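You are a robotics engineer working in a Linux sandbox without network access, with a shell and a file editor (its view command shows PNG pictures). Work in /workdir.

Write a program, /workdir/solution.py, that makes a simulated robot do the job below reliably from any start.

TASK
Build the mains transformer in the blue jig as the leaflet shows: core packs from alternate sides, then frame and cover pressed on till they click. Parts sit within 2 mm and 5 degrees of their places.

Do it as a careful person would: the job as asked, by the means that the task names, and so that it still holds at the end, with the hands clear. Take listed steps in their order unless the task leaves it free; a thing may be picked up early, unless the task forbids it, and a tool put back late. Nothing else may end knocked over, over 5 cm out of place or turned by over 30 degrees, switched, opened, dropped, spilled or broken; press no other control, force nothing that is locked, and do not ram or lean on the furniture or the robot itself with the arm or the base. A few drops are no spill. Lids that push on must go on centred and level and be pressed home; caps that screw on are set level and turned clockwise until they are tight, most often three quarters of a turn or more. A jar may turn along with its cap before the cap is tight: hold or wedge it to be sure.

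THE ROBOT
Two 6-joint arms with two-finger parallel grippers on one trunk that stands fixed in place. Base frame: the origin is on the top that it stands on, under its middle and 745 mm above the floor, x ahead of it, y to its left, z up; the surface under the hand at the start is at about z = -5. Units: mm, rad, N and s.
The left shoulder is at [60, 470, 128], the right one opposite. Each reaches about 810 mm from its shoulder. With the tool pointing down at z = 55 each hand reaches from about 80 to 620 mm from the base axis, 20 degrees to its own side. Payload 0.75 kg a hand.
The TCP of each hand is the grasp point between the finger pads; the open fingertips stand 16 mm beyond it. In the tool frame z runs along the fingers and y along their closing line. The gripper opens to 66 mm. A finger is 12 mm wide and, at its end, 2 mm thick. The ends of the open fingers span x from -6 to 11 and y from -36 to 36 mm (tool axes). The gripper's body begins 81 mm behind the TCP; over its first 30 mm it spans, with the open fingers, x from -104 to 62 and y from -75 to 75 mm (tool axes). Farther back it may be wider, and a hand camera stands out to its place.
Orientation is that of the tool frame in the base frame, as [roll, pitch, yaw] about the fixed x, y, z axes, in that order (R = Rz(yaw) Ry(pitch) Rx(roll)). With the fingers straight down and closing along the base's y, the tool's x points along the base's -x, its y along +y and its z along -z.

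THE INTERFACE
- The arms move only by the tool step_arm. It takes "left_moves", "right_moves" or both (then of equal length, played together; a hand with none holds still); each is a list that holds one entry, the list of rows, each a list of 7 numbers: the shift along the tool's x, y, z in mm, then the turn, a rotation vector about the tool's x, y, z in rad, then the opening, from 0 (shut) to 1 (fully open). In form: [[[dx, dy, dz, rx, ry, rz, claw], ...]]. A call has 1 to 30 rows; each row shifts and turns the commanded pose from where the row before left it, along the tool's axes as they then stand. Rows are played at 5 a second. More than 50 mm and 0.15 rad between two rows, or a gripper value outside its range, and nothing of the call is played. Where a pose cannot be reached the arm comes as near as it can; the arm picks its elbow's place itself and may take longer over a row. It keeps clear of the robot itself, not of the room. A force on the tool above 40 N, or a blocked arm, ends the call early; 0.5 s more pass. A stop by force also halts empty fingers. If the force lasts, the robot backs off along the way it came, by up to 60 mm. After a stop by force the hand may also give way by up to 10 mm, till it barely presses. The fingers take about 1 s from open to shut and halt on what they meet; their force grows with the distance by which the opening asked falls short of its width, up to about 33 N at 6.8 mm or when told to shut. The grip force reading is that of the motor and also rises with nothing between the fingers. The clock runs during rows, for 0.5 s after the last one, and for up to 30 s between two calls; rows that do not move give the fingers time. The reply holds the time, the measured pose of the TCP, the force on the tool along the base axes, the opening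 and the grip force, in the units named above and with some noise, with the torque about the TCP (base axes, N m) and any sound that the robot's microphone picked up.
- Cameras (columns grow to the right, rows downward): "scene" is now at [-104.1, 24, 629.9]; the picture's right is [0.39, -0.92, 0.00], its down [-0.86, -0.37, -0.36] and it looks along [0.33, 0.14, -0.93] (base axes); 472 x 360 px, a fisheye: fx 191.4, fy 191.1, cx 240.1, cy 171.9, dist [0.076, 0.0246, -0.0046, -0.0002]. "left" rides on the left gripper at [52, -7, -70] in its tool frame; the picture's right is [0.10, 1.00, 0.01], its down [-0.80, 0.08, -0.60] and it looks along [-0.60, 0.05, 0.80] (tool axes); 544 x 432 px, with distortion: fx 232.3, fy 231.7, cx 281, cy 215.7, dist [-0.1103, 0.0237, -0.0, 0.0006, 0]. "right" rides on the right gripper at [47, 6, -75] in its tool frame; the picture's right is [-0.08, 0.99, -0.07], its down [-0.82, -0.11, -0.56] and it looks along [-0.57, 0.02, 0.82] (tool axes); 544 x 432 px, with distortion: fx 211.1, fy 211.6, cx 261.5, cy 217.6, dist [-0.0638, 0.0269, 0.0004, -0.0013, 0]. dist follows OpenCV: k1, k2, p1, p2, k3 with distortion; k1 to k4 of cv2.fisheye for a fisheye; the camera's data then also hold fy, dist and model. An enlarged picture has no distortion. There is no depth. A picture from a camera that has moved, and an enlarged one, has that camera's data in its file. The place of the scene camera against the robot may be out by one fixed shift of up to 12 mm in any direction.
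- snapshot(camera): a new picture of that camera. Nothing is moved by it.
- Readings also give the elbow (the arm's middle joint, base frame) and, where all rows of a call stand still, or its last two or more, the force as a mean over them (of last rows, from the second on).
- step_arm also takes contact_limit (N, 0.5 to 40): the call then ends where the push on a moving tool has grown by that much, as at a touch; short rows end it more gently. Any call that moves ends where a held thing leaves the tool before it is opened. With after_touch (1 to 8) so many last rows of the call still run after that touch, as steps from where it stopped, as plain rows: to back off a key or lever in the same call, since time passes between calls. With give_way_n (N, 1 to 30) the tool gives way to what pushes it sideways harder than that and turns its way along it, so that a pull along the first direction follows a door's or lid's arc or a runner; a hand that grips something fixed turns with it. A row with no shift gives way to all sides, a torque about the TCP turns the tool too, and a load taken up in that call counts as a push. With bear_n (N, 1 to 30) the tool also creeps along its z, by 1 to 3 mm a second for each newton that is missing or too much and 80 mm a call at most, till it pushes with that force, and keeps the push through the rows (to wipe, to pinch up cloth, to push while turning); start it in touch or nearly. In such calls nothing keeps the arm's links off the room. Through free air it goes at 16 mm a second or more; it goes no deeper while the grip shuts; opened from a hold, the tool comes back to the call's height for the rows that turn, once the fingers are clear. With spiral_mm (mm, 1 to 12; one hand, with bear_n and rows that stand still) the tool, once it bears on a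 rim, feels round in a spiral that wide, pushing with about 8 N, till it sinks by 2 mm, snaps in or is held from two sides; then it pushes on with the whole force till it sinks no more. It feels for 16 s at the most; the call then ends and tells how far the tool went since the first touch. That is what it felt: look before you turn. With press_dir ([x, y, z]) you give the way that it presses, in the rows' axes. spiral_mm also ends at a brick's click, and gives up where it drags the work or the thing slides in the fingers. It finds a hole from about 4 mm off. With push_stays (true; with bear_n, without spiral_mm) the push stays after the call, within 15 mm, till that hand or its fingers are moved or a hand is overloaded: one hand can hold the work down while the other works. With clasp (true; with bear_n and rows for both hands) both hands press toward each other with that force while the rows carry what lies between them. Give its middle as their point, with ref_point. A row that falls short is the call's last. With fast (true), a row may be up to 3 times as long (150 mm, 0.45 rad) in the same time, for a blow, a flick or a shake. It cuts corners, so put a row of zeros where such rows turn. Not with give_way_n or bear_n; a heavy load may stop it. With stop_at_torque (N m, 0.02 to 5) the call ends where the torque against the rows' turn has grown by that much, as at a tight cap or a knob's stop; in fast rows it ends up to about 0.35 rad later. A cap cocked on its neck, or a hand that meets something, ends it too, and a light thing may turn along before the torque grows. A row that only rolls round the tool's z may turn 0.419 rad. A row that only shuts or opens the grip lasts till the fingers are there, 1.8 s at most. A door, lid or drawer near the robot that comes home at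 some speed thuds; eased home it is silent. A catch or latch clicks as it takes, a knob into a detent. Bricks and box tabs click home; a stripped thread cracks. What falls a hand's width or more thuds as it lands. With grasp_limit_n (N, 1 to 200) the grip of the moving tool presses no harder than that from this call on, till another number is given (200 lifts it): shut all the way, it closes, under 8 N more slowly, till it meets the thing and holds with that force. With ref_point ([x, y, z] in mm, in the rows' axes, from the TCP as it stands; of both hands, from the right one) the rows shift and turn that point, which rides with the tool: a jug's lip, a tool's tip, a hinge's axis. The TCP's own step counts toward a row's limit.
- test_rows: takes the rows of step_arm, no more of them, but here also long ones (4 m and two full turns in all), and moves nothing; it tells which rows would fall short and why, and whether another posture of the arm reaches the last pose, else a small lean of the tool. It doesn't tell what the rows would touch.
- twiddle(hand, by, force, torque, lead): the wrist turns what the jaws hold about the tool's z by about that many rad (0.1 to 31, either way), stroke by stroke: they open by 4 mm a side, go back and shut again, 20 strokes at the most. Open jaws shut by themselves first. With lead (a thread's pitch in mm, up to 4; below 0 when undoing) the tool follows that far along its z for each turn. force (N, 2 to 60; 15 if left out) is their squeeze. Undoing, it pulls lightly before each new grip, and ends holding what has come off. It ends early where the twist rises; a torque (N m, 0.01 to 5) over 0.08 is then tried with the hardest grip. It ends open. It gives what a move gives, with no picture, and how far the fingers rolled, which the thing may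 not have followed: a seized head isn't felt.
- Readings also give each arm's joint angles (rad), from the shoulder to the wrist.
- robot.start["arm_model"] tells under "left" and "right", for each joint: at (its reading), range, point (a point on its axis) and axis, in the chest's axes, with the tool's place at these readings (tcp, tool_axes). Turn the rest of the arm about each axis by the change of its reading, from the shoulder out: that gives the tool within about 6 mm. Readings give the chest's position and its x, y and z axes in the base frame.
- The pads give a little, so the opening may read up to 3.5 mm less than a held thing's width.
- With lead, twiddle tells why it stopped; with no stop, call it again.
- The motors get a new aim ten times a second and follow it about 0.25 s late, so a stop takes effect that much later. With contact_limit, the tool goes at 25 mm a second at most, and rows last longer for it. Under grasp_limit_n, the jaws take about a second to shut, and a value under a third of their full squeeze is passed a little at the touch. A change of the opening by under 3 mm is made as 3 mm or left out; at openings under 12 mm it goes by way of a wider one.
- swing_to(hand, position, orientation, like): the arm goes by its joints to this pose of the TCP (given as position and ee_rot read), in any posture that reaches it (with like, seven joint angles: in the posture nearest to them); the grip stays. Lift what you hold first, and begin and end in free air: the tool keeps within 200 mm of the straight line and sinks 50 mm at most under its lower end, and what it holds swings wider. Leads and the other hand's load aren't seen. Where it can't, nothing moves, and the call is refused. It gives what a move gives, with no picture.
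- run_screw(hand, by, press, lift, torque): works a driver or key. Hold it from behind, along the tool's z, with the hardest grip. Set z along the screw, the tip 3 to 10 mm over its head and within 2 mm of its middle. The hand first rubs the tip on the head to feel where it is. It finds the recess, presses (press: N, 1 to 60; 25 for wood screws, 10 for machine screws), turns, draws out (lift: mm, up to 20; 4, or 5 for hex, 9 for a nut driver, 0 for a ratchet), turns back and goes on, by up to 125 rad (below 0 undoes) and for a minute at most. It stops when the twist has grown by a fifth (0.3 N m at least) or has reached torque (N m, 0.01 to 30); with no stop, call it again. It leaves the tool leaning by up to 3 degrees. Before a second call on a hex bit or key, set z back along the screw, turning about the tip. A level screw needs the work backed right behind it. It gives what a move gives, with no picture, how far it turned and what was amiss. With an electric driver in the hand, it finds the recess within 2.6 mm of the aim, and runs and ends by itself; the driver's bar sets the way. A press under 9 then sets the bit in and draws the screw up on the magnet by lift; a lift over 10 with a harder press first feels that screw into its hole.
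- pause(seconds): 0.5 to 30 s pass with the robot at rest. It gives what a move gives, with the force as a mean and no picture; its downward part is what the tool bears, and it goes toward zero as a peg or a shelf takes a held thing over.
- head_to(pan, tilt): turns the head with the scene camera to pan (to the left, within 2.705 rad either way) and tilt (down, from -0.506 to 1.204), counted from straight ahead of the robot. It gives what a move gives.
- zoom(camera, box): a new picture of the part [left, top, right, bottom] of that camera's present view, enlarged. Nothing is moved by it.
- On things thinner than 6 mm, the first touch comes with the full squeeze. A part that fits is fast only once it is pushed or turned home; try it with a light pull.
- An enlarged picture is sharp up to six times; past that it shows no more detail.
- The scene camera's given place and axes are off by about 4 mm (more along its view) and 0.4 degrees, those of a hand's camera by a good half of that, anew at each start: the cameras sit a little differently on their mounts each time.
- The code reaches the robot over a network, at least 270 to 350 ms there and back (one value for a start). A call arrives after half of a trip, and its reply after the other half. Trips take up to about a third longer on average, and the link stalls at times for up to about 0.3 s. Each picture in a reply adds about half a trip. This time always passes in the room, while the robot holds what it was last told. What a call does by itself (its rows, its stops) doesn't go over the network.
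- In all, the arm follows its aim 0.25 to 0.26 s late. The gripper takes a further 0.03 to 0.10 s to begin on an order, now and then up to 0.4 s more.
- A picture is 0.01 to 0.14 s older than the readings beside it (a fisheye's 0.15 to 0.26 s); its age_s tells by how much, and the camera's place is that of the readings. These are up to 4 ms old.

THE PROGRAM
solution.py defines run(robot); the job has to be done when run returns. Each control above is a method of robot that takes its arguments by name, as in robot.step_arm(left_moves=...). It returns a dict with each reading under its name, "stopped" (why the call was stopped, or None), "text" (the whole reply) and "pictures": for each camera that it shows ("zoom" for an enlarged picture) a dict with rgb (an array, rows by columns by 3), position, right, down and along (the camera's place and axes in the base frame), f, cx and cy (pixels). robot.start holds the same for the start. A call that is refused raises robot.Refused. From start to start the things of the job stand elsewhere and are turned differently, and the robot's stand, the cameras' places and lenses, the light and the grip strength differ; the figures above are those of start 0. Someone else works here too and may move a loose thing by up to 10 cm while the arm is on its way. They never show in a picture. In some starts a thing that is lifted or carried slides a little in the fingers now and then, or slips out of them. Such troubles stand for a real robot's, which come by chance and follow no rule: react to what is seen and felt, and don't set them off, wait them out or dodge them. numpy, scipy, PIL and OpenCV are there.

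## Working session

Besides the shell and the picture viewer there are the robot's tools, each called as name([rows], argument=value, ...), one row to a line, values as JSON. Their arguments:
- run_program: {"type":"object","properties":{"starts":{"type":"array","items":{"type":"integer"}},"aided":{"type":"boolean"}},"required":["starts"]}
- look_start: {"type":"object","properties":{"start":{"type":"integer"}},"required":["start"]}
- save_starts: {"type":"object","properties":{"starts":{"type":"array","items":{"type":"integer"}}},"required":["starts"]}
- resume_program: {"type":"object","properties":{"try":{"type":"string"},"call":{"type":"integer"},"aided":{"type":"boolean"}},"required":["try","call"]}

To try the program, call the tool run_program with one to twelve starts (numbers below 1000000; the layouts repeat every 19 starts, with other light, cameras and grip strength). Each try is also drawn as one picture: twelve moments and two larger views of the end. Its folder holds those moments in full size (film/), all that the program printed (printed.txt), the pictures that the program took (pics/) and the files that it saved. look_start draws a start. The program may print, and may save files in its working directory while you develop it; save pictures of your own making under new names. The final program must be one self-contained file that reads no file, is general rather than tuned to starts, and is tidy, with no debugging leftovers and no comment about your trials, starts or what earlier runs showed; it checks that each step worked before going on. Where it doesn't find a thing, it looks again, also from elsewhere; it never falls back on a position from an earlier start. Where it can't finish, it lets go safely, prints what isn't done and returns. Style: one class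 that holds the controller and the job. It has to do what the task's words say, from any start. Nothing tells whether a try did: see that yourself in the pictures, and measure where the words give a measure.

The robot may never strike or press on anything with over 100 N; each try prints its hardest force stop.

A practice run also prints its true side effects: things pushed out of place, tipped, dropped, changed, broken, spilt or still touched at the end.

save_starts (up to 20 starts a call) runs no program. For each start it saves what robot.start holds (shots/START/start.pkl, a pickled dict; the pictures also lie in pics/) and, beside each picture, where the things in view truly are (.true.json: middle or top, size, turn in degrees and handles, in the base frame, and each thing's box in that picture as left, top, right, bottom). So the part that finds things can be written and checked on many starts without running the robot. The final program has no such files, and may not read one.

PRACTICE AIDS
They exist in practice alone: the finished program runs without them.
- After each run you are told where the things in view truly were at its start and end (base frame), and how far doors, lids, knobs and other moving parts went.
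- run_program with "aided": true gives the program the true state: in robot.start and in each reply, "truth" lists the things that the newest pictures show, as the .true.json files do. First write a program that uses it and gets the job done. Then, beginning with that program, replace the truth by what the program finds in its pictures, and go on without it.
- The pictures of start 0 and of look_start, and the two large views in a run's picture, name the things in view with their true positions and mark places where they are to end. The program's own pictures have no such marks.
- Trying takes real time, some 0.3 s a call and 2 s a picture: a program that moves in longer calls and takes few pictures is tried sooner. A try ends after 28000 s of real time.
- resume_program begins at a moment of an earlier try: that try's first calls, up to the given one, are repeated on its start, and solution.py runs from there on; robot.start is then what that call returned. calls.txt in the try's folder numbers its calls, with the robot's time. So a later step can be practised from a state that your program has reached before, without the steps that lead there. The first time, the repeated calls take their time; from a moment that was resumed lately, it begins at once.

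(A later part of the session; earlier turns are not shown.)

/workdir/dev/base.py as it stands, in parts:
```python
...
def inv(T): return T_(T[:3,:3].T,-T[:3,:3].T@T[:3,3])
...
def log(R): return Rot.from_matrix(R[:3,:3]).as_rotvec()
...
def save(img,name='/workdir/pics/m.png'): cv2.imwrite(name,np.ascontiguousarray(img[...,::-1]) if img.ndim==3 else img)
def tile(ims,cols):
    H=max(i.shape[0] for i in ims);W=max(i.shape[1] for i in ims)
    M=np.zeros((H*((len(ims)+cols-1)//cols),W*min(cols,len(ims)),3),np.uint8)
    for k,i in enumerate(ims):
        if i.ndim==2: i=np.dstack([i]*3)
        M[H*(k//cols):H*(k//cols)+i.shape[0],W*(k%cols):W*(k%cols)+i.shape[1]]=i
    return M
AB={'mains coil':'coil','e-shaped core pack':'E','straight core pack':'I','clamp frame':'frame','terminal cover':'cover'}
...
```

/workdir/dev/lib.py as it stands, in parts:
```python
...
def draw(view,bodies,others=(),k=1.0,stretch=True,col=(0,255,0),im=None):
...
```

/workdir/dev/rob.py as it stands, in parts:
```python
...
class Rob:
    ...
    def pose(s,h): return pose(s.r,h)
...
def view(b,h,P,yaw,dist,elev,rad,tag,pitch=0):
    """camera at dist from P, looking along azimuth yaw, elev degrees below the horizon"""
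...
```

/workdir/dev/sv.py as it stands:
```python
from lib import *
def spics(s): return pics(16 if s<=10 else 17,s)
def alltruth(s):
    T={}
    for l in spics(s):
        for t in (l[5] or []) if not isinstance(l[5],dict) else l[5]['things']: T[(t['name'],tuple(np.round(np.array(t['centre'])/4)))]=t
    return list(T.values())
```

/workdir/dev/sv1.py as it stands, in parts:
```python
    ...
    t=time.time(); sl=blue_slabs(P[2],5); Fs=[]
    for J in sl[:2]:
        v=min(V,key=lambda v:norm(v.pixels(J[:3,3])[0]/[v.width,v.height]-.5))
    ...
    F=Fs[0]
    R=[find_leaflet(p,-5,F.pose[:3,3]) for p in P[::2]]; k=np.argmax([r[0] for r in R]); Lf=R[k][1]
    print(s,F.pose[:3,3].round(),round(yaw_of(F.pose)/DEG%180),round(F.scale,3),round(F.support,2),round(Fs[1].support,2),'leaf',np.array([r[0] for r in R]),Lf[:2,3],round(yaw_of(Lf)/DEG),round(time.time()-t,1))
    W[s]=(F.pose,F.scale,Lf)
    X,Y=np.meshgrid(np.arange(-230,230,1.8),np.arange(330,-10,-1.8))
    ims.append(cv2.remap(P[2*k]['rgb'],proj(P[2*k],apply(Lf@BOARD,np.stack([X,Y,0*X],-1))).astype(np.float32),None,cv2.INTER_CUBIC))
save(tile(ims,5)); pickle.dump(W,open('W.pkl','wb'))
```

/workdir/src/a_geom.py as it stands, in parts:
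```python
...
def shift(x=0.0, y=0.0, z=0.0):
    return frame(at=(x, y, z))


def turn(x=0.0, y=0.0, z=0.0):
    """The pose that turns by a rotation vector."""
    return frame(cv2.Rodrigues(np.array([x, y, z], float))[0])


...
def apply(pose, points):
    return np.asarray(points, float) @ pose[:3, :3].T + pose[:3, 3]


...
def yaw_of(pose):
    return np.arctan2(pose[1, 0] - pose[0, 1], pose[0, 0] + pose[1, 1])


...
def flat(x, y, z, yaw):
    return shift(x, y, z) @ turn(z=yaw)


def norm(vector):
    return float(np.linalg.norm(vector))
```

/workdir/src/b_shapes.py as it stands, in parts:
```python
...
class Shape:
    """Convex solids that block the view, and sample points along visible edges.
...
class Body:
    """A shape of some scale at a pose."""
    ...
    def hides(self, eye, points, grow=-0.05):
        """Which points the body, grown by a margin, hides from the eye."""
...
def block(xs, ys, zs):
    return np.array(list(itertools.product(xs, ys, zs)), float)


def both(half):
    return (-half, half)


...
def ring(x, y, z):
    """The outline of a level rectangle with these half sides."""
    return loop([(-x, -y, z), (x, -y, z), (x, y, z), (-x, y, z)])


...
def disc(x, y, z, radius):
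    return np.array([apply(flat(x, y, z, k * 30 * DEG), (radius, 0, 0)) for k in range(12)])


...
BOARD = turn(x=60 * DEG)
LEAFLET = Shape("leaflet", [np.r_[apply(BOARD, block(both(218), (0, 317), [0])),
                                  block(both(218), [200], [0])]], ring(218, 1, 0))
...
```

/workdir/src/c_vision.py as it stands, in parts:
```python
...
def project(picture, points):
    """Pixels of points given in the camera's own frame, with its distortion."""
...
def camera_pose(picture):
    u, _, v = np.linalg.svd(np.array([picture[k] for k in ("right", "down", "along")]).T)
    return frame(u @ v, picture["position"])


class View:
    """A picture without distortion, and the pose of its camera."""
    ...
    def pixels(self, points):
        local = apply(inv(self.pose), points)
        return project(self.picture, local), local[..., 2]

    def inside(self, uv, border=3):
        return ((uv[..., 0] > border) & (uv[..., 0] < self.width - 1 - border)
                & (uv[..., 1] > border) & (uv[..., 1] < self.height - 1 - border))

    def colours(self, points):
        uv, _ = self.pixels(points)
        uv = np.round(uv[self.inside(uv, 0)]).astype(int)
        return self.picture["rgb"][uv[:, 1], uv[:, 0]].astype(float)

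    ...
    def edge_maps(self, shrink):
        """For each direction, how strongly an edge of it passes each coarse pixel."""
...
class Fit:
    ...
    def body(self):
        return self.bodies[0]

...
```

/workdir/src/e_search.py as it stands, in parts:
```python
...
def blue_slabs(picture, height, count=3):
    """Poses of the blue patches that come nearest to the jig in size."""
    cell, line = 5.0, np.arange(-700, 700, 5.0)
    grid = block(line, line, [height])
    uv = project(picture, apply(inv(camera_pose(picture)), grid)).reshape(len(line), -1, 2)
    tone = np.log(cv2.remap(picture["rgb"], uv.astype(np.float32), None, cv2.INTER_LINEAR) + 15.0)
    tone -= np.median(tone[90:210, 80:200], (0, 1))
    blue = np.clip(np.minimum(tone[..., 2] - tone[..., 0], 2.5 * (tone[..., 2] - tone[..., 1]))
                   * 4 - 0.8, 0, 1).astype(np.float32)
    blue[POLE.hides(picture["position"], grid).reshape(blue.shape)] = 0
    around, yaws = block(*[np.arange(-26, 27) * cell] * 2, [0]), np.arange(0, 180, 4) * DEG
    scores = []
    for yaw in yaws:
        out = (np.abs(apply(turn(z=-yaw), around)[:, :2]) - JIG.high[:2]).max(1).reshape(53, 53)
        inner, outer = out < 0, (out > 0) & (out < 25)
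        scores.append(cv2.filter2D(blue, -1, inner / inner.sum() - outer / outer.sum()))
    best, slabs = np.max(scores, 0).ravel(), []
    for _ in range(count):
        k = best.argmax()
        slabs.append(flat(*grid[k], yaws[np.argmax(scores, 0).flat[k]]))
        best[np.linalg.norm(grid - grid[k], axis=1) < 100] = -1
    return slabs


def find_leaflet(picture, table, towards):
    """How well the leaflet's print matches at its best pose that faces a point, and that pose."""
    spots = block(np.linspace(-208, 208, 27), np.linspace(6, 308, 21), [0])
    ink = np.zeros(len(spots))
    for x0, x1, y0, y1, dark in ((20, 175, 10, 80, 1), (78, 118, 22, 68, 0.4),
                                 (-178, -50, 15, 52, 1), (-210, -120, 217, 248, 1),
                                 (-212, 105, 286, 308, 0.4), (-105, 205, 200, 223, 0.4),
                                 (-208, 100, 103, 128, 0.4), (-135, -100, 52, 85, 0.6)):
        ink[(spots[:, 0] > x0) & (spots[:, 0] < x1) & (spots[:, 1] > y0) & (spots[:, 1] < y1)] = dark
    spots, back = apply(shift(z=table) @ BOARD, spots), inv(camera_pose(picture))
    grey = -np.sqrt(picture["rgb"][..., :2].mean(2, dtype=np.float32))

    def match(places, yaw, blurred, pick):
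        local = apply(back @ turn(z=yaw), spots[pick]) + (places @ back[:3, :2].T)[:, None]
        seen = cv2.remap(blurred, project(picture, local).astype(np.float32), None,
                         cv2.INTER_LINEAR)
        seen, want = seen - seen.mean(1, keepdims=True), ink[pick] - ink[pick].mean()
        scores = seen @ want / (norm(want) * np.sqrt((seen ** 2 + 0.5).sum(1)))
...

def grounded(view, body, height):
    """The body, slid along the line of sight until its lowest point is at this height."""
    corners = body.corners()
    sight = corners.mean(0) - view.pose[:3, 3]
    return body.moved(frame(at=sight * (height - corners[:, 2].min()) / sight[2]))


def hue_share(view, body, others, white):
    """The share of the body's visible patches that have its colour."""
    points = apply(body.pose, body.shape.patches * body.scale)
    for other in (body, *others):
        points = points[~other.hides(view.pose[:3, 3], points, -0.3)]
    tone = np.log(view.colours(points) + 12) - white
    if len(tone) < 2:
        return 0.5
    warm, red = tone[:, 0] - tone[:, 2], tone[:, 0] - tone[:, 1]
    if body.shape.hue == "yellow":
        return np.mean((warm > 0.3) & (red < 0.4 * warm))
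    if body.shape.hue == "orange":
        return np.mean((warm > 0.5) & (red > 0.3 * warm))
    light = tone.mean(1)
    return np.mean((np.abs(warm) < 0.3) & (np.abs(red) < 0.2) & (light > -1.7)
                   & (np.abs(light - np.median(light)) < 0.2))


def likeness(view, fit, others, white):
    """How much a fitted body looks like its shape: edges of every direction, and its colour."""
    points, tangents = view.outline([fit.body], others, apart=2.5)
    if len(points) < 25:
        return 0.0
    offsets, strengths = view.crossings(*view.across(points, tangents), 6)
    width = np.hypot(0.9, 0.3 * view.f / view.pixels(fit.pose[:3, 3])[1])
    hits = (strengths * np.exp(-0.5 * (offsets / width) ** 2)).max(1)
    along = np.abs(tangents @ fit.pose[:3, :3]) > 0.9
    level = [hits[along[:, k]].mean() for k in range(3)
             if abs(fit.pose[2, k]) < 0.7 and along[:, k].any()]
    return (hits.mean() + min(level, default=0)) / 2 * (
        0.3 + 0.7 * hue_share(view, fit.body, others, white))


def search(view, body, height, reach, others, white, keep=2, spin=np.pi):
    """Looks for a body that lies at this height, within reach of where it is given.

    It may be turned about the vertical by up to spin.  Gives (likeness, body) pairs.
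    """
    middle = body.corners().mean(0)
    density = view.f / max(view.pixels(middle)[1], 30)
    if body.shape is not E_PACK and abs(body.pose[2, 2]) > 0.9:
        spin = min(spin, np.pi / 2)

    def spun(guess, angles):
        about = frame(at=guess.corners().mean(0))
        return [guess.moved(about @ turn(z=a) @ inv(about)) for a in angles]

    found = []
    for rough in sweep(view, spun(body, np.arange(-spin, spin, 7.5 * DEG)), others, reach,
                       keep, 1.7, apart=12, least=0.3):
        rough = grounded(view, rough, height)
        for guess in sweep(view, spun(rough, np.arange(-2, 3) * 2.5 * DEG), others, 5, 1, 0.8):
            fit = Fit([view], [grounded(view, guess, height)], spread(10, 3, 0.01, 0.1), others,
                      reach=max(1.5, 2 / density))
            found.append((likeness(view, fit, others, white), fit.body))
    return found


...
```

```bash
cd /workdir && python - <<'E'
s=open('src/e_search.py').read()
s=s.replace("* 4 - 0.8, 0, 1)","* 6 - 0.9, 0, 1)")
s=s.replace("def find_leaflet(picture, table, towards):","def find_leaflet(picture, table, scale, towards):").replace("apply(shift(z=table) @ BOARD, spots)","apply(shift(z=table) @ BOARD, spots * scale)")
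s+='''

def hue_of(colours, white):
    """For each hue that the parts have, which of the colours are of it."""
    tone = np.log(colours + 12) - white
    warm, red = tone[:, 0] - tone[:, 2], tone[:, 0] - tone[:, 1]
    return {"yellow": (warm > 0.3) & (red < 0.4 * warm),
            "orange": (warm > 0.5) & (red > 0.3 * warm),
            "grey": (np.abs(warm) < 0.3) & (np.abs(red) < 0.2) & (tone.mean(1) > -1.7)}
'''
open('src/e_search.py','w').write(s)
E
cd dev && sed -i 's/for J in sl\[:2\]/for J in sl/; s/F=Fs\[0\]/F=max(Fs,key=lambda f:f.support)/; s/find_leaflet(p,-5,/find_leaflet(p,-5,F.scale,/' sv1.py && python sv1.py && cat > sv2.py <<'E'
from sv import *
W=pickle.load(open('W.pkl','rb'))
SH={'coil':COIL,'E':E_PACK,'I':I_PACK,'frame':FRAME,'cover':COVER}
OUT={}
for s in map(int,sys.argv[1:]):
    t0=time.time()
    L=spics(s); V=[View(l[3],camera_pose(l[3])) for l in L if l[2]=='tile']
    J,k,Lf=W[s]; table=J[2,3]-DECK*k; oth=[Body(JIG,J,k),Body(LEAFLET,Lf,k),POLE]
    found=[]; n=0
    for p in block(np.arange(-280,540,70),np.arange(-490,500,70),[table]):
        v=min(V,key=lambda v:np.abs(v.pixels(p)[0]/[v.width,v.height]-.5).max())
        g=p+block(np.arange(-36,37,2.),np.arange(-36,37,2.),[15]); near=[]
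        for o in oth:
            h=o.hides(v.pose[:3,3],g,8); 
            if h.any(): near.append(o)
            g=g[~h]
        white=np.log(np.percentile(v.picture['rgb'][::4,::4].reshape(-1,3),75,0)+12)
        uv=v.pixels(g)[0]; uv=(uv[v.inside(uv)]/2).astype(int)
        if len(uv)<100: continue
        busy=(v.edge_maps(2)[:,uv[:,1],uv[:,0]].max(0)>.5).sum()
        if busy<25: continue
        hue=hue_of(v.colours(g),white); n+=1
        for sh in SH.values():
            if hue[sh.hue].sum()<15: continue
            h=table+13.5*(sh in (E_PACK,I_PACK))
            found+=search(v,Body(sh,shift(p[0],p[1],h),k),h,42,near,white)
    found.sort(key=lambda f:-f[0])
    T=[t for t in alltruth(s) if t['name'] in AB]
    line=f'{s} n={n} t={time.time()-t0:.0f}'
    for nm,sh in SH.items():
        F=[f for f in found if f[1].shape is sh]; tt=[np.array(t['centre'][:2]) for t in T if AB[t['name']]==nm]
        good=[max([f[0] for f in F if norm(f[1].pose[:2,3]-c)<17],default=0) for c in tt]
        bad=[f for f in F if all(norm(f[1].pose[:2,3]-np.array(t['centre'][:2]))>(17 if nm!='I' or AB[t['name']]=='I' else 45) for t in T if AB[t['name']]==nm or nm=='I')][:1]
        line+=f' | {nm} {np.array(good)} '+' '.join(f'{b[0]:.2f}@{b[1].pose[0,3]:.0f},{b[1].pose[1,3]:.0f}' for b in bad)
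    print(line,flush=True)
E
(OMP_NUM_THREADS=1 python sv2.py 1 2 3 4 5 6 7 8 9 10 > o1.txt &  OMP_NUM_THREADS=1 python sv2.py 11 12 13 14 15 16 17 18 19 > o2.txt; wait); cat o1.txt o2.txt
```

```text
1 [112.  46.  27.] 92 1.08 0.85 0.41 leaf [0.61 0.32 0.6 ] [-140.   24.] 94 2.2
2 [122. -62.  25.] 60 1.007 0.9 0.45 leaf [0.29 0.27 0.76] [-118.   34.] 65 2.1
3 [186.  29.  26.] 60 1.04 0.91 0.42 leaf [0.29 0.48 0.66] [-60.  72.] 59 2.1
4 [ 97. -84.  23.] 81 0.94 0.88 0.39 leaf [0.47 0.35 0.73] [-130.   60.] 84 2.0
5 [145.   2.  25.] 56 1.014 0.92 0.42 leaf [0.28 0.39 0.61] [-64.  36.] 53 2.1
6 [231. 184.  27.] 56 1.09 0.85 0.3 leaf [0.4  0.49 0.29] [364. 200.] -126 2.1
7 [ 83. -50.  23.] 60 0.935 0.9 0.24 leaf [0.54 0.36 0.68] [-164.    2.] 53 1.9
8 [  38. -105.   24.] 45 0.978 0.87 0.35 leaf [0.29 0.39 0.65] [-134.   36.] 46 2.1
9 [131. -92.  27.] 87 1.088 0.91 0.39 leaf [0.45 0.31 0.36] [-106. -138.] 91 2.0
10 [ 86. -81.  26.] 45 1.053 0.91 0.5 leaf [0.27 0.41 0.67] [-46.  92.] 49 1.9
11 [156. -83.  25.] 83 0.973 0.93 0.38 leaf [0.7  0.54 0.66] [-76. -62.] 81 1.9
12 [96. 23. 27.] 76 1.05 0.93 0.43 leaf [0.29 0.3  0.47] [-68. 150.] 65 2.0
13 [ 85. -92.  24.] 44 1.002 0.89 0.43 leaf [0.3  0.44 0.53] [-14. 108.] 40 2.0
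14 [  38. -108.   26.] 53 1.04 0.91 0.42 leaf [0.3  0.37 0.61] [-140.   10.] 46 2.1
15 [127. -11.  26.] 88 1.026 0.94 0.4 leaf [0.75 0.52 0.73] [-102.   56.] 93 2.0
16 [ 91. -85.  22.] 49 0.931 0.89 0.39 leaf [0.31 0.41 0.77] [-86.  62.] 43 2.1
17 [ 107. -145.   26.] 57 1.06 0.9 0.45 leaf [0.34 0.4  0.77] [-78.  32.] 57 2.1
18 [121. -81.  24.] 52 0.985 0.91 0.45 leaf [0.32 0.4  0.7 ] [-76.  54.] 51 2.1
19 [112. -33.  25.] 45 0.996 0.89 0.4 leaf [0.29 0.42 0.76] [-126.   56.] 39 2.0
1 n=113 t=13 | coil [0.75]  | E [0.73 0.69 0.83 0.77] 0.68@-172,-2 | I [0.89 0.89 0.69 0.92] 0.71@117,503 | frame [0.96] 0.63@-175,-11 | cover [0.98] 0.47@249,-1
2 n=112 t=12 | coil [0.81] 0.13@75,402 | E [0.65 0.73 0.72 0.8 ] 0.46@-69,-448 | I [0.95 0.96 0.62 0.97] 0.75@112,505 | frame [0.81] 0.48@-133,535 | cover [0.99] 0.40@337,84
3 n=107 t=11 | coil [0] 0.19@91,-218 | E [0.83 0.8  0.82 0.81] 0.43@-10,29 | I [0.87 0.86 0.85 0.85] 0.65@-132,365 | frame [0.87] 0.39@55,-195 | cover [0.99] 0.63@515,330
4 n=131 t=15 | coil [0.77]  | E [0.79 0.71 0.88 0.67] 0.64@-158,280 | I [0.67 0.69 0.82 0.85] 0.72@112,501 | frame [0.86] 0.65@13,4 | cover [0.97] 0.51@52,110
5 n=121 t=13 | coil [0.71]  | E [0.79 0.8  0.88 0.74] 0.50@-129,-4 | I [0.93 0.93 0.72 0.94] 0.67@-127,-364 | frame [0.89] 0.53@236,-69 | cover [0.99] 0.35@80,-298
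6 n=133 t=15 | coil [0]  | E [0.84 0.82 0.8  0.78] 0.54@-50,153 | I [0.61 0.62 0.81 0.82] 0.70@-88,417 | frame [0.94] 0.52@416,356 | cover [0.96] 0.43@102,-47
7 n=102 t=12 | coil [0.65] 0.09@83,107 | E [0.73 0.76 0.74 0.79] 0.58@64,142 | I [0.89 0.94 0.81 0.87] 0.75@-270,-158 | frame [0.9] 0.46@-24,-179 | cover [0.98] 0.51@201,240
8 n=122 t=13 | coil [0.66]  | E [0.63 0.71 0.81 0.91] 0.56@-185,284 | I [0.88 0.93 0.74 0.86] 0.75@119,-517 | frame [0.89] 0.59@-178,283 | cover [0.98] 0.42@248,-82
9 n=109 t=12 | coil [0.72] 0.13@192,-66 | E [0.68 0.63 0.83 0.8 ] 0.43@48,-322 | I [0.95 0.85 0.94 0.93] 0.65@112,492 | frame [0.81] 0.46@29,167 | cover [0.99] 0.50@86,-289
10 n=123 t=12 | coil [0.78] 0.26@-32,-172 | E [0.   0.75 0.79 0.  ] 0.61@-196,-36 | I [0.91 0.97 0.8  0.9 ] 0.71@105,502 | frame [0.92] 0.49@-127,372 | cover [0.96] 0.41@270,56
11 n=123 t=14 | coil [0.78] 0.12@281,117 | E [0.85 0.77 0.84 0.74] 0.81@-112,-81 | I [0.78 0.87 0.88 0.93] 0.65@184,-47 | frame [0.8] 0.65@-99,72 | cover [0.98] 0.49@69,280
12 n=112 t=12 | coil [0.7] 0.11@69,-194 | E [0.85 0.   0.73 0.74] 0.45@83,511 | I [0.93 0.91 0.72 0.83] 0.61@130,362 | frame [0.96] 0.49@68,-201 | cover [0.99] 0.41@133,247
13 n=113 t=11 | coil [0.62]  | E [0.79 0.94 0.82 0.71] 0.68@-185,1 | I [0.84 0.8  0.67 0.77] 0.60@-135,-358 | frame [0.87] 0.58@-182,4 | cover [0.95] 0.32@160,44
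14 n=110 t=11 | coil [0.67]  | E [0.65 0.74 0.74 0.9 ] 0.63@-31,153 | I [0.87 0.95 0.83 0.94] 0.68@-128,-471 | frame [0.94] 0.42@-125,-535 | cover [1.] 0.56@-134,-174
15 n=121 t=14 | coil [0.72] 0.14@138,86 | E [0.7  0.65 0.87 0.79] 0.62@-12,-29 | I [0.87 0.88 0.87 0.  ] 0.67@73,526 | frame [0.83] 0.44@211,269 | cover [0.94] 0.56@133,291
16 n=129 t=13 | coil [0.88]  | E [0.67 0.74 0.69 0.83] 0.48@-35,138 | I [0.96 0.94 0.81 0.9 ] 0.74@107,497 | frame [0.83] 0.72@12,-6 | cover [0.99] 0.41@317,221
17 n=115 t=12 | coil [0.6] 0.12@43,-221 | E [0.84 0.82 0.   0.  ] 0.60@-107,-313 | I [0.7  0.71 0.77 0.8 ] 0.62@111,-511 | frame [0.88] 0.63@9,6 | cover [0.99] 0.41@145,92
18 n=108 t=12 | coil [0.86] 0.15@78,-150 | E [0.72 0.76 0.69 0.79] 0.62@97,121 | I [0.8  0.88 0.89 0.92] 0.81@-112,322 | frame [0.88] 0.56@-280,-75 | cover [0.97] 0.52@306,72
19 n=116 t=12 | coil [0.78]  | E [0.   0.74 0.88 0.77] 0.65@2,-37 | I [0.93 0.83 0.   0.73] 0.68@-321,-74 | frame [0.94] 0.57@-82,-97 | cover [0.95] 0.51@293,122
```

```bash
cd /workdir/dev && cat > t.py <<'E'
from sv import *
W=pickle.load(open('W.pkl','rb'))
SH={'coil':COIL,'E':E_PACK,'I':I_PACK,'frame':FRAME,'cover':COVER}
ims=[]
for s,nm in ((10,'E'),(17,'E'),(19,'E'),(12,'E'),(3,'coil'),(6,'coil'),(15,'I'),(19,'I')):
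    L=spics(s); V=[View(l[3],camera_pose(l[3])) for l in L if l[2]=='tile']
    T=[t for t in alltruth(s) if AB.get(t['name'])==nm]; c=np.mean([t['centre'] for t in T],0)
    v=min(V,key=lambda v:np.abs(v.pixels(c)[0]/[v.width,v.height]-.5).max())
    im=draw(v,[],k=2); 
    for t in T: cv2.circle(im,tuple((v.pixels(np.array(t['centre']))[0]*2).astype(int)),3,(255,0,0),-1)
    ims.append(cv2.getRectSubPix(im,(380,380),tuple(map(float,v.pixels(c)[0]*2)))); print(s,v.width,v.height,v.f/v.pixels(c)[1],[t['centre'] for t in T])
save(tile(ims,4))
E
python t.py
```

```text
10 472 472 0.8184891967665053 [[-87.0, -244.0, 9.0], [-29.0, -184.0, 9.0], [-143.0, -187.0, 9.0], [-108.0, -110.0, 9.0]]
17 472 472 0.8147122687480803 [[-7.0, -332.0, 14.0], [17.0, -244.0, 14.0], [-109.0, -294.0, 14.0], [-80.0, -211.0, 14.0]]
19 472 472 0.8464754852519584 [[-100.0, -210.0, 13.0], [-21.0, -169.0, 13.0], [-143.0, -128.0, 13.0], [-75.0, -79.0, 13.0]]
12 472 472 0.8545442981701771 [[132.0, -299.0, 13.0], [155.0, -213.0, 13.0], [69.0, -275.0, 13.0], [68.0, -198.0, 13.0]]
3 472 472 0.8409245339622359 [[218.0, 234.0, 22.0]]
6 472 472 0.8846310041926185 [[128.0, 197.0, 29.0]]
15 472 472 0.8622357982886166 [[80.0, -243.0, 14.0], [159.0, -251.0, 14.0], [90.0, -176.0, 14.0], [173.0, -197.0, 14.0]]
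19 472 472 0.8561073332486514 [[241.0, 66.0, 13.0], [306.0, 115.0, 13.0], [200.0, 116.0, 13.0], [282.0, 155.0, 13.0]]
```

View /workdir/pics/m.png

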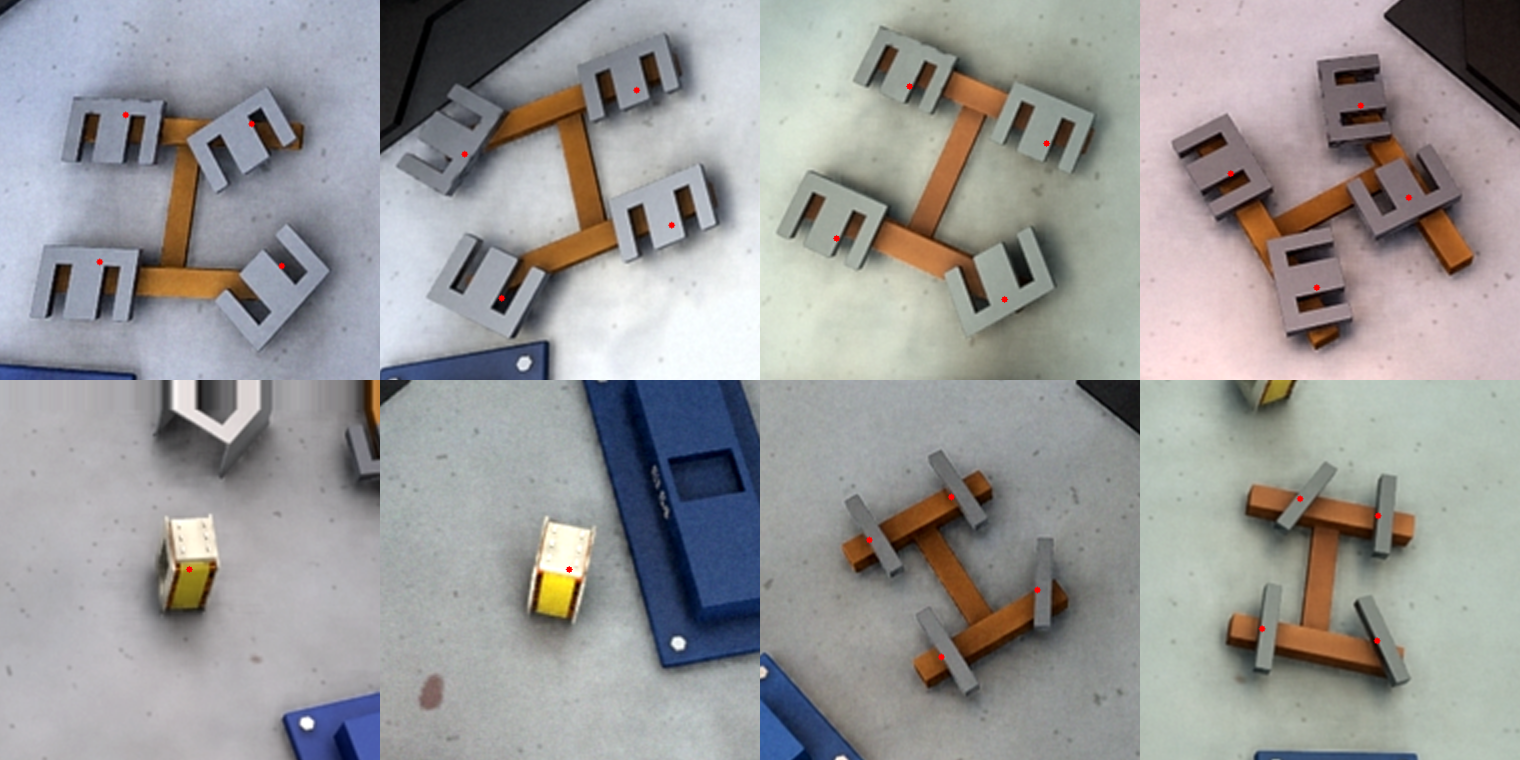

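```bash
cd /workdir/dev && cat > t.py <<'E'
from sv import *
W=pickle.load(open('W.pkl','rb'))
SH={'coil':COIL,'E':E_PACK,'I':I_PACK,'frame':FRAME,'cover':COVER}
ims=[]
for s,nm,c in ((10,'E',(-87,-244)),(10,'E',(-108,-110)),(17,'E',(-109,-294)),(19,'E',(-100,-210)),(3,'coil',(218,234)),(6,'coil',(128,197)),(15,'I',(173,-197)),(19,'I',(200,116))):
    L=spics(s); V=[View(l[3],camera_pose(l[3])) for l in L if l[2]=='tile']
    J,k,Lf=W[s]; table=J[2,3]-DECK*k;sh=SH[nm]
    G=block(np.arange(-280,540,70),np.arange(-490,500,70),[table]); p=min(G,key=lambda p:norm(p[:2]-c))
    v=min(V,key=lambda v:np.abs(v.pixels(p)[0]/[v.width,v.height]-.5).max())
    white=np.log(np.percentile(v.picture['rgb'][::4,::4].reshape(-1,3),75,0)+12)
    h=table+13.5*(sh in (E_PACK,I_PACK))
    R=search(v,Body(sh,shift(p[0],p[1],h),k),h,42,(),white,keep=4)
    print(s,p,c,[(round(a,2),b.pose[:2,3].round(),round(yaw_of(b.pose)/DEG)) for a,b in R])
    im=draw(v,[],k=2)
    for a,b in R: draw(v,[b],k=2,im=im)
    ims.append(cv2.getRectSubPix(im,(380,380),tuple(map(float,v.pixels(p)[0]*2))))
save(tile(ims,4))
E
python t.py
```

```text
10 [ -70.   -210.     -4.79] (-87, -244) []
10 [-140.   -140.     -4.79] (-108, -110) [(np.float64(0.79), array([-132., -185.]), 82), (np.float64(0.62), array([-132., -185.]), -97)]
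17 [-140.   -280.     -4.99] (-109, -294) [(np.float64(0.6), array([-107., -313.]), 72), (np.float64(0.52), array([-108., -311.]), -108), (np.float64(0.3), array([-121., -317.]), -20), (np.float64(0.37), array([-113., -300.]), -21)]
19 [ -70.   -210.     -4.89] (-100, -210) []
3 [210.   210.    -4.42] (218, 234) []
6 [140. 210.  -5.] (128, 197) []
15 [ 140.   -210.     -4.89] (173, -197) [(np.float64(0.25), array([ 162., -233.]), -14), (np.float64(0.15), array([ 123., -213.]), 76), (np.float64(0.41), array([ 122., -229.]), 76)]
19 [210.   140.    -4.89] (200, 116) []
```

View /workdir/pics/m.png

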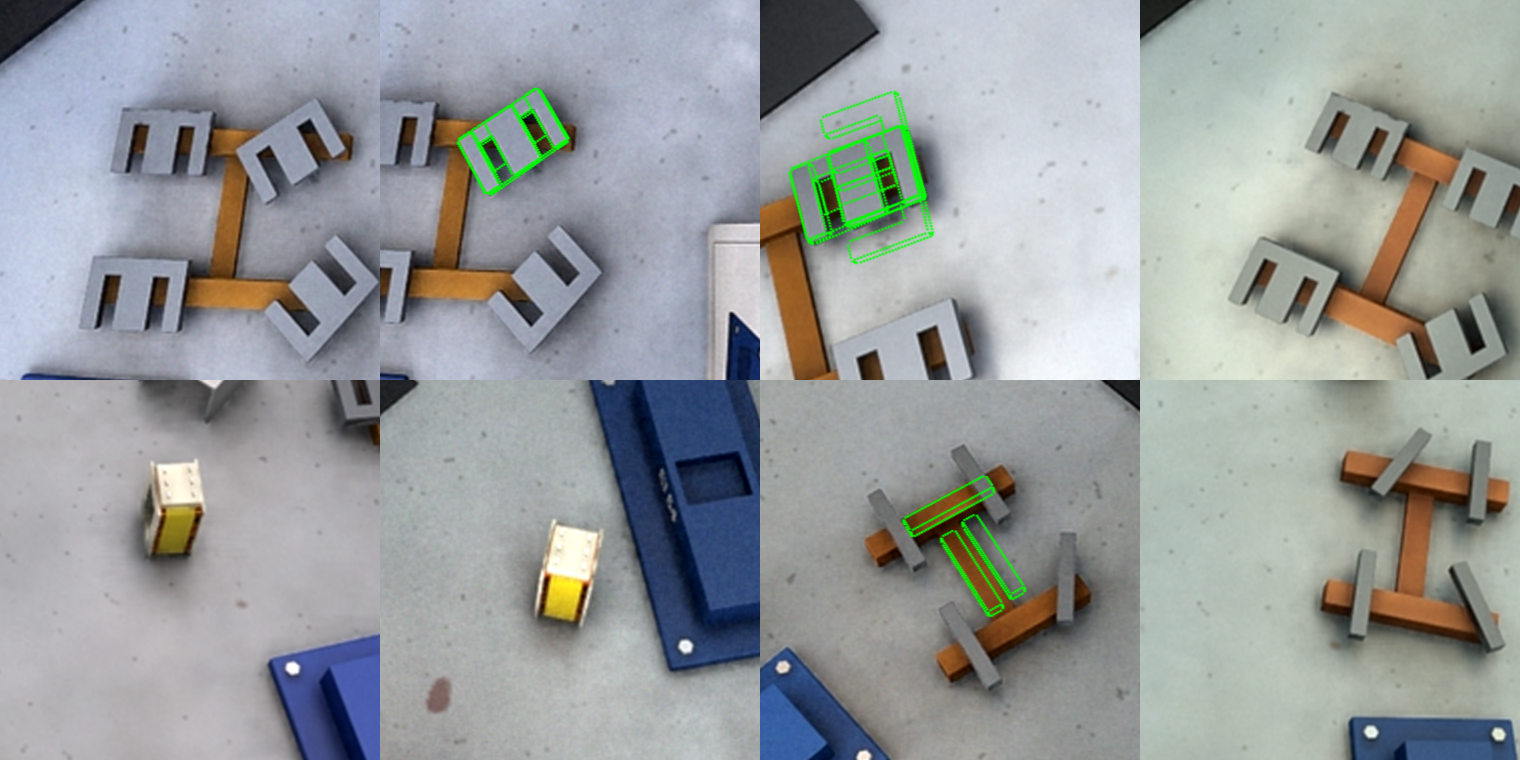

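```bash
cd /workdir && python - <<'E'
s=open('src/e_search.py').read()
a=s.index('def find_leaflet'); b=s.index('def grounded')
s=s[:a]+'''def find_leaflet(picture, table, towards):
    """How well the leaflet's print matches where it does best, facing a point, and its body."""
    spots = block(np.linspace(-208, 208, 27), np.linspace(6, 308, 21), [0])
    ink = np.zeros(len(spots))
    for x0, x1, y0, y1, dark in ((20, 175, 10, 80, 1), (78, 118, 22, 68, 0.4),
                                 (-178, -50, 15, 52, 1), (-210, -120, 217, 248, 1),
                                 (-212, 105, 286, 308, 0.4), (-105, 205, 200, 223, 0.4),
                                 (-208, 100, 103, 128, 0.4), (-135, -100, 52, 85, 0.6)):
        ink[((spots > (x0, y0, -1)) & (spots < (x1, y1, 1))).all(1)] = dark
    spots, back = apply(BOARD, spots), inv(camera_pose(picture)) @ shift(z=table)
    grey = -np.sqrt(picture["rgb"][..., :2].mean(2, dtype=np.float32))

    def match(places, yaw, scale, blurred, pick):
        local = (apply(back @ turn(z=yaw), spots[pick] * scale)
                 + (places @ back[:3, :2].T)[:, None])
        seen = cv2.remap(blurred, project(picture, local).astype(np.float32), None,
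                         cv2.INTER_LINEAR)
        seen, want = seen - seen.mean(1, keepdims=True), ink[pick] - ink[pick].mean()
        scores = seen @ want / (norm(want) * np.sqrt((seen ** 2 + 0.5).sum(1)))
        return scores.max(), *places[scores.argmax()], yaw, scale

    places = block(np.arange(-500, 700, 20), np.arange(-700, 700, 20), [0])[:, :2]
    facing = np.asarray(towards[:2]) - places
    coarse, fine = (cv2.GaussianBlur(grey, (0, 0), blur) for blur in (2.5, 1.2))
    found = []
    for yaw in np.arange(0, 360, 6) * DEG:
        faces = facing @ (np.sin(yaw), -np.cos(yaw)) > 0.3 * np.linalg.norm(facing, axis=1)
        found.append(match(places[faces], yaw, 1.0, coarse, slice(None, None, 4)))
    found = sorted(found)[-6:]
    for step in (6, 4, 2):
        near = block(*[np.arange(-3, 4) * step] * 2, [0])[:, :2]
        found = [max(match(near + (x, y), yaw + k * step * DEG / 3, scale + m * step / 150,
                           fine, slice(None)) for k in range(-2, 3) for m in (-1, 0, 1))
                 for _, x, y, yaw, scale in found]
    score, x, y, yaw, scale = max(found)
    return score, Body(LEAFLET, flat(x, y, table, yaw), scale)


'''+s[b:]
s=s.replace("least=0.3","least=0.18")
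a=s.index('def hue_of'); h=s[a:]; s=s[:a].rstrip()+'\n'
a=s.index('def hue_share'); b=s.index('def likeness')
s=s[:a]+h+'''

def hue_share(view, body, others, white):
    """The share of the body's visible patches that have its colour."""
    points = apply(body.pose, body.shape.patches * body.scale)
    for other in (body, *others):
        points = points[~other.hides(view.pose[:3, 3], points, -0.3)]
    colours = view.colours(points)
    if len(colours) < 2:
        return 0.5
    light = np.log(colours + 12).mean(1)
    even = (np.abs(light - np.median(light)) < 0.2) | (body.shape.hue != "grey")
    return np.mean(hue_of(colours, white)[body.shape.hue] & even)


'''+s[b:]
open('src/e_search.py','w').write(s)
s=open('src/b_shapes.py').read()
s+='''STAND = Shape("arm stand", [block((-215, 125), both(115), (-10, 10)),
                            np.r_[disc(0, 0, 0, 75), disc(0, 0, 190, 75)]], ring(1, 1, 0))
'''
open('src/b_shapes.py','w').write(s)
E
cd dev && python sv1.py | cut -c1-100; sed -i 's/oth=\[Body(JIG,J,k),Body(LEAFLET,Lf,k),POLE\]/oth=[Body(JIG,J,k),Lf,POLE,Body(STAND,shift(60,470)),Body(STAND,shift(60,-470))]/' sv2.py
```

```text
Traceback (most recent call last):
  File "/workdir/dev/sv1.py", line 12, in <module>
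    R=[find_leaflet(p,-5,F.scale,F.pose[:3,3]) for p in P[::2]]; k=np.argmax([r[0] for r in R]); Lf=R[k][1]
       ~~~~~~~~~~~~^^^^^^^^^^^^^^^^^^^^^^^^^^^
TypeError: find_leaflet() takes 3 positional arguments but 4 were given
```

```bash
cd /workdir/dev && sed -i 's/find_leaflet(p,-5,F.scale,/find_leaflet(p,-5,/; s/Lf\[:2,3\],round(yaw_of(Lf)\/DEG)/Lf.pose[:2,3],round(yaw_of(Lf.pose)\/DEG),round(Lf.scale,2)/; s/apply(Lf@BOARD,np.stack(\[X,Y,0\*X\],-1))/apply(Lf.pose@BOARD,Lf.scale*np.stack([X,Y,0*X],-1))/; s/W\[s\]=(F.pose,F.scale,Lf)/W[s]=(F.pose,F.scale,(Lf.pose,Lf.scale))/' sv1.py && python sv1.py | cut -c30-110; sed -i 's/,Lf,POLE/,Body(LEAFLET,*Lf),POLE/' sv2.py; (OMP_NUM_THREADS=1 python sv2.py 1 2 3 4 5 6 7 8 9 10 > o1.txt &  OMP_NUM_THREADS=1 python sv2.py 11 12 13 14 15 16 17 18 19 > o2.txt; wait); cat o1.txt o2.txt
```

```text
85 0.41 leaf [0.77 0.35 0.76] [-146.   26.] 93 1.04 2.6
.9 0.45 leaf [0.31 0.28 0.77] [-118.   36.] 65 1.0 2.5
91 0.42 leaf [0.31 0.56 0.76] [-60.  78.] 59 1.0 2.6
88 0.39 leaf [0.37 0.33 0.77] [-128.   60.] 84 0.97 2.4
.92 0.42 leaf [0.29 0.4  0.77] [-62.  44.] 53 0.96 2.4
85 0.3 leaf [0.42 0.76 0.33] [366. 196.] -126 1.01 2.5
.9 0.24 leaf [0.54 0.38 0.76] [-164.   -2.] 53 0.97 2.4
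8 0.87 0.35 leaf [0.31 0.39 0.77] [-134.   34.] 47 1.04 2.5
.91 0.39 leaf [0.76 0.33 0.4 ] [-112. -136.] 90 0.95 2.5
0.91 0.5 leaf [0.28 0.47 0.77] [-44. 100.] 49 1.01 2.4
0.93 0.38 leaf [0.76 0.58 0.75] [-78. -62.] 81 0.95 2.5
 0.43 leaf [0.31 0.68 0.78] [-66. 164.] 63 0.93 2.4
0.89 0.43 leaf [0.31 0.67 0.77] [-16. 110.] 40 0.92 2.4
4 0.91 0.42 leaf [0.3  0.39 0.77] [-142.   14.] 45 0.99 2.4
0.94 0.4 leaf [0.75 0.54 0.76] [-96.  60.] 93 1.05 2.4
0.89 0.39 leaf [0.31 0.37 0.77] [-86.  62.] 43 0.93 2.4
6 0.9 0.45 leaf [0.35 0.4  0.77] [-80.  30.] 57 1.05 2.4
0.91 0.45 leaf [0.35 0.35 0.75] [-76.  50.] 51 1.01 2.4
0.89 0.4 leaf [0.31 0.43 0.76] [-126.   54.] 39 1.01 2.4
1 n=89 t=13 | coil [0.75] 0.08@530,-482 | E [0.73 0.69 0.83 0.77] 0.65@-176,-2 | I [0.89 0.89 0.69 0.92] 0.66@-142,-121 | frame [0.96] 0.51@37,305 | cover [0.98] 0.47@249,-1
2 n=89 t=11 | coil [0.81] 0.13@82,411 | E [0.65 0.73 0.72 0.8 ] 0.56@-279,-144 | I [0.95 0.96 0.62 0.97] 0.69@-236,-161 | frame [0.81] 0.53@-14,21 | cover [0.99] 0.40@337,84
3 n=87 t=12 | coil [0.76] 0.25@95,-172 | E [0.83 0.8  0.82 0.81] 0.50@-232,-70 | I [0.87 0.86 0.85 0.85] 0.63@-279,93 | frame [0.87] 0.52@-183,-78 | cover [0.99] 0.63@515,330
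4 n=102 t=15 | coil [0.77] 0.11@433,-444 | E [0.79 0.71 0.88 0.67] 0.64@-14,-30 | I [0.67 0.69 0.82 0.85] 0.64@152,-475 | frame [0.86] 0.65@13,4 | cover [0.97] 0.51@52,110
5 n=101 t=13 | coil [0.71]  | E [0.79 0.8  0.88 0.74] 0.46@-136,-544 | I [0.93 0.93 0.72 0.94] 0.69@-130,-472 | frame [0.93] 0.64@-95,268 | cover [0.99] 0.35@80,-298
6 n=109 t=13 | coil [0.65] 0.16@98,193 | E [0.84 0.82 0.8  0.78] 0.58@366,-59 | I [0.61 0.62 0.81 0.82] 0.70@155,-487 | frame [0.94] 0.52@416,356 | cover [0.96] 0.43@102,-47
7 n=76 t=11 | coil [0.65] 0.09@83,107 | E [0.73 0.76 0.74 0.79] 0.58@64,142 | I [0.89 0.94 0.81 0.87] 0.75@-270,-158 | frame [0.9] 0.46@-24,-179 | cover [0.98] 0.53@-80,-254
8 n=91 t=11 | coil [0.66]  | E [0.63 0.71 0.81 0.91] 0.54@-20,187 | I [0.88 0.93 0.74 0.86] 0.75@-133,-473 | frame [0.89] 0.49@-131,-542 | cover [0.98] 0.42@248,-82
9 n=89 t=12 | coil [0.72] 0.13@192,-66 | E [0.68 0.63 0.83 0.8 ] 0.61@-134,-308 | I [0.95 0.85 0.94 0.93] 0.58@-139,-460 | frame [0.81] 0.51@18,141 | cover [0.99] 0.50@86,-289
10 n=110 t=14 | coil [0.78] 0.26@-32,-172 | E [0.72 0.75 0.79 0.82] 0.79@-197,-38 | I [0.91 0.97 0.8  0.9 ] 0.72@-121,-358 | frame [0.92] 0.69@-199,-25 | cover [0.96] 0.41@270,56
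11 n=100 t=14 | coil [0.78] 0.12@281,117 | E [0.85 0.77 0.84 0.74] 0.73@-116,-83 | I [0.78 0.87 0.88 0.93] 0.65@184,-47 | frame [0.8] 0.65@-99,72 | cover [0.98] 0.49@69,280
12 n=100 t=14 | coil [0.7] 0.21@130,185 | E [0.85 0.79 0.73 0.74] 0.64@-201,30 | I [0.93 0.91 0.72 0.83] 0.64@-284,45 | frame [0.96] 0.49@68,-201 | cover [0.99] 0.45@116,238
13 n=98 t=13 | coil [0.62]  | E [0.79 0.94 0.82 0.71] 0.62@-173,-1 | I [0.84 0.8  0.67 0.77] 0.72@-195,-8 | frame [0.87] 0.58@-182,4 | cover [0.97] 0.38@208,92
14 n=87 t=11 | coil [0.67] 0.11@274,48 | E [0.65 0.74 0.74 0.9 ] 0.67@-149,46 | I [0.87 0.95 0.83 0.94] 0.67@-129,-469 | frame [0.94] 0.54@-105,-205 | cover [1.] 0.56@555,490
15 n=93 t=14 | coil [0.72] 0.16@501,-381 | E [0.76 0.65 0.9  0.79] 0.65@-276,-219 | I [0.87 0.88 0.87 0.9 ] 0.76@78,365 | frame [0.83] 0.60@-3,-12 | cover [0.94] 0.57@161,-221
16 n=108 t=14 | coil [0.88]  | E [0.67 0.74 0.69 0.83] 0.87@-145,-379 | I [0.96 0.94 0.81 0.9 ] 0.74@-258,-62 | frame [0.83] 0.72@12,-6 | cover [0.99] 0.41@317,221
17 n=88 t=12 | coil [0.6] 0.17@177,158 | E [0.84 0.82 0.   0.71] 0.60@-107,-313 | I [0.7  0.71 0.77 0.8 ] 0.58@-228,-156 | frame [0.88] 0.63@9,6 | cover [0.99] 0.47@185,131
18 n=86 t=11 | coil [0.86] 0.15@78,-150 | E [0.72 0.76 0.69 0.79] 0.62@97,121 | I [0.8  0.88 0.89 0.92] 0.57@-143,475 | frame [0.88] 0.62@-4,14 | cover [0.97] 0.52@306,72
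19 n=90 t=12 | coil [0.78]  | E [0.77 0.74 0.88 0.77] 0.65@2,-37 | I [0.93 0.83 0.78 0.73] 0.85@12,338 | frame [0.94] 0.61@-140,-134 | cover [0.95] 0.51@293,122
```

```bash
cd /workdir && head -c 1500 runs/014_start0/calls.txt; echo; python - <<'E'
import pickle,json
L=pickle.load(open('runs/014_start0/log.pkl','rb'))
m=[l for l in L if l[0]=='move']
print(m[3][1]['text']); print({k:v for k,v in m[3][1].items() if k not in('text','truth')})
print(open('shots/0/pics/000_scene.true.json').read()[:1500].replace('\n','').replace('  ',''))
E
grep -h "TXT" runs/*/printed.txt | sort | uniq -c | sort -rn | cut -c1-420 | head -8
```

```text
1 3.3 s step_arm
2 6.7 s step_arm
3 7.7 s step_arm
4 8.7 s step_arm
5 9.7 s step_arm
6 10.7 s step_arm
7 11.7 s step_arm
8 12.7 s step_arm
9 13.7 s step_arm
10 14.7 s step_arm
11 15.7 s step_arm
12 16.8 s step_arm
13 17.8 s step_arm
14 18.8 s step_arm
15 19.8 s step_arm
16 20.8 s step_arm
17 21.8 s step_arm
18 22.8 s step_arm
19 23.8 s step_arm
20 24.8 s step_arm
21 25.8 s step_arm
22 26.8 s step_arm
23 27.8 s step_arm
24 28.8 s step_arm
25 29.8 s step_arm
26 30.8 s step_arm
27 31.8 s step_arm
28 32.8 s step_arm
29 33.8 s step_arm
30 34.8 s step_arm
31 35.8 s step_arm
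32 36.8 s step_arm
33 37.9 s step_arm
34 38.9 s step_arm
35 39.9 s step_arm
36 40.9 s step_arm
37 41.9 s step_arm
38 42.9 s step_arm
39 43.9 s step_arm
40 45.0 s step_arm
41 46.0 s step_arm
42 47.0 s step_arm
43 48.0 s step_arm
44 49.0 s step_arm
45 50.0 s step_arm
46 51.0 s step_arm
47 52.0 s step_arm
48 53.0 s step_arm
49 54.0 s step_arm
50 55.0 s step_arm
51 56.0 s step_arm
52 57.2 s step_arm
53 58.4 s step_arm
54 59.6 s step_arm
55 60.8 s step_arm
56 62.0 s step_arm
57 63.3 s step_arm
58 64.7 s step_arm
59 65.8 s step_arm
60 67.1 s step_arm
61 68.3 s step_arm
62 69.5 s step_arm
63 70.7 s step_arm
64 71.9 s step_arm
65 73.1 s step_arm
66 74.3 s step_arm
67 75.5 s step_arm
68 76.7 s step_arm
69 77.9 s step_arm
70 79.1 s step_arm
71 80.3 s step_arm
72 81.5 s step_arm
73 82.7 s step_arm
74 83.9 s step_arm
75 85.2 s step_arm
76 86.3 s step_arm
77 87.6 s step_arm
78 88.8 s step_arm
79 90.0 s step_arm
80 91.2 s ste
      2 TXT ['stops so far: 2, the hardest at 40 N']
      2 TXT ["right hand out of reach, approached as far as the arm can: row 3 (row 3: the arm would meet the robot's body; short by 2.0 mm and 0.105 rad)"]
      2 TXT ["right hand out of reach, approached as far as the arm can: row 1 (row 1: the arm would meet the robot's body; short by 2.0 mm and 0.087 rad)"]
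      2 TXT ["right hand out of reach, approached as far as the arm can: row 1 (row 1: the arm would meet the robot's body; short by 17.0 mm and 0.0 rad)"]
      2 TXT ["right hand out of reach, approached as far as the arm can: row 1 (row 1: the arm would meet the robot's body; short by 1.0 mm and 0.105 rad)"]
      1 TXT ['stops so far: 2, the hardest at 40 N', 'stopped in row 5 (left hand): the force on the tool passed its limit at 40 N (the readings are from after the stop) (hand on the other arm); the commanded pose is now the measured one']
      1 TXT ['stops so far: 1', 'stopped in row 5 (left hand): the arm was blocked (hand on the other arm); the commanded pose is now the measured one']
      1 TXT ['right hand out of reach, approached as far as the arm can: row 8 (row 8: joint 6 at its end (1 is at the shoulder); short by 1.0 mm and 0.087 rad)']Traceback (most recent call last):
  File "<stdin>", line 2, in <module>
FileNotFoundError: [Errno 2] No such file or directory: 'runs/014_start0/log.pkl'
```

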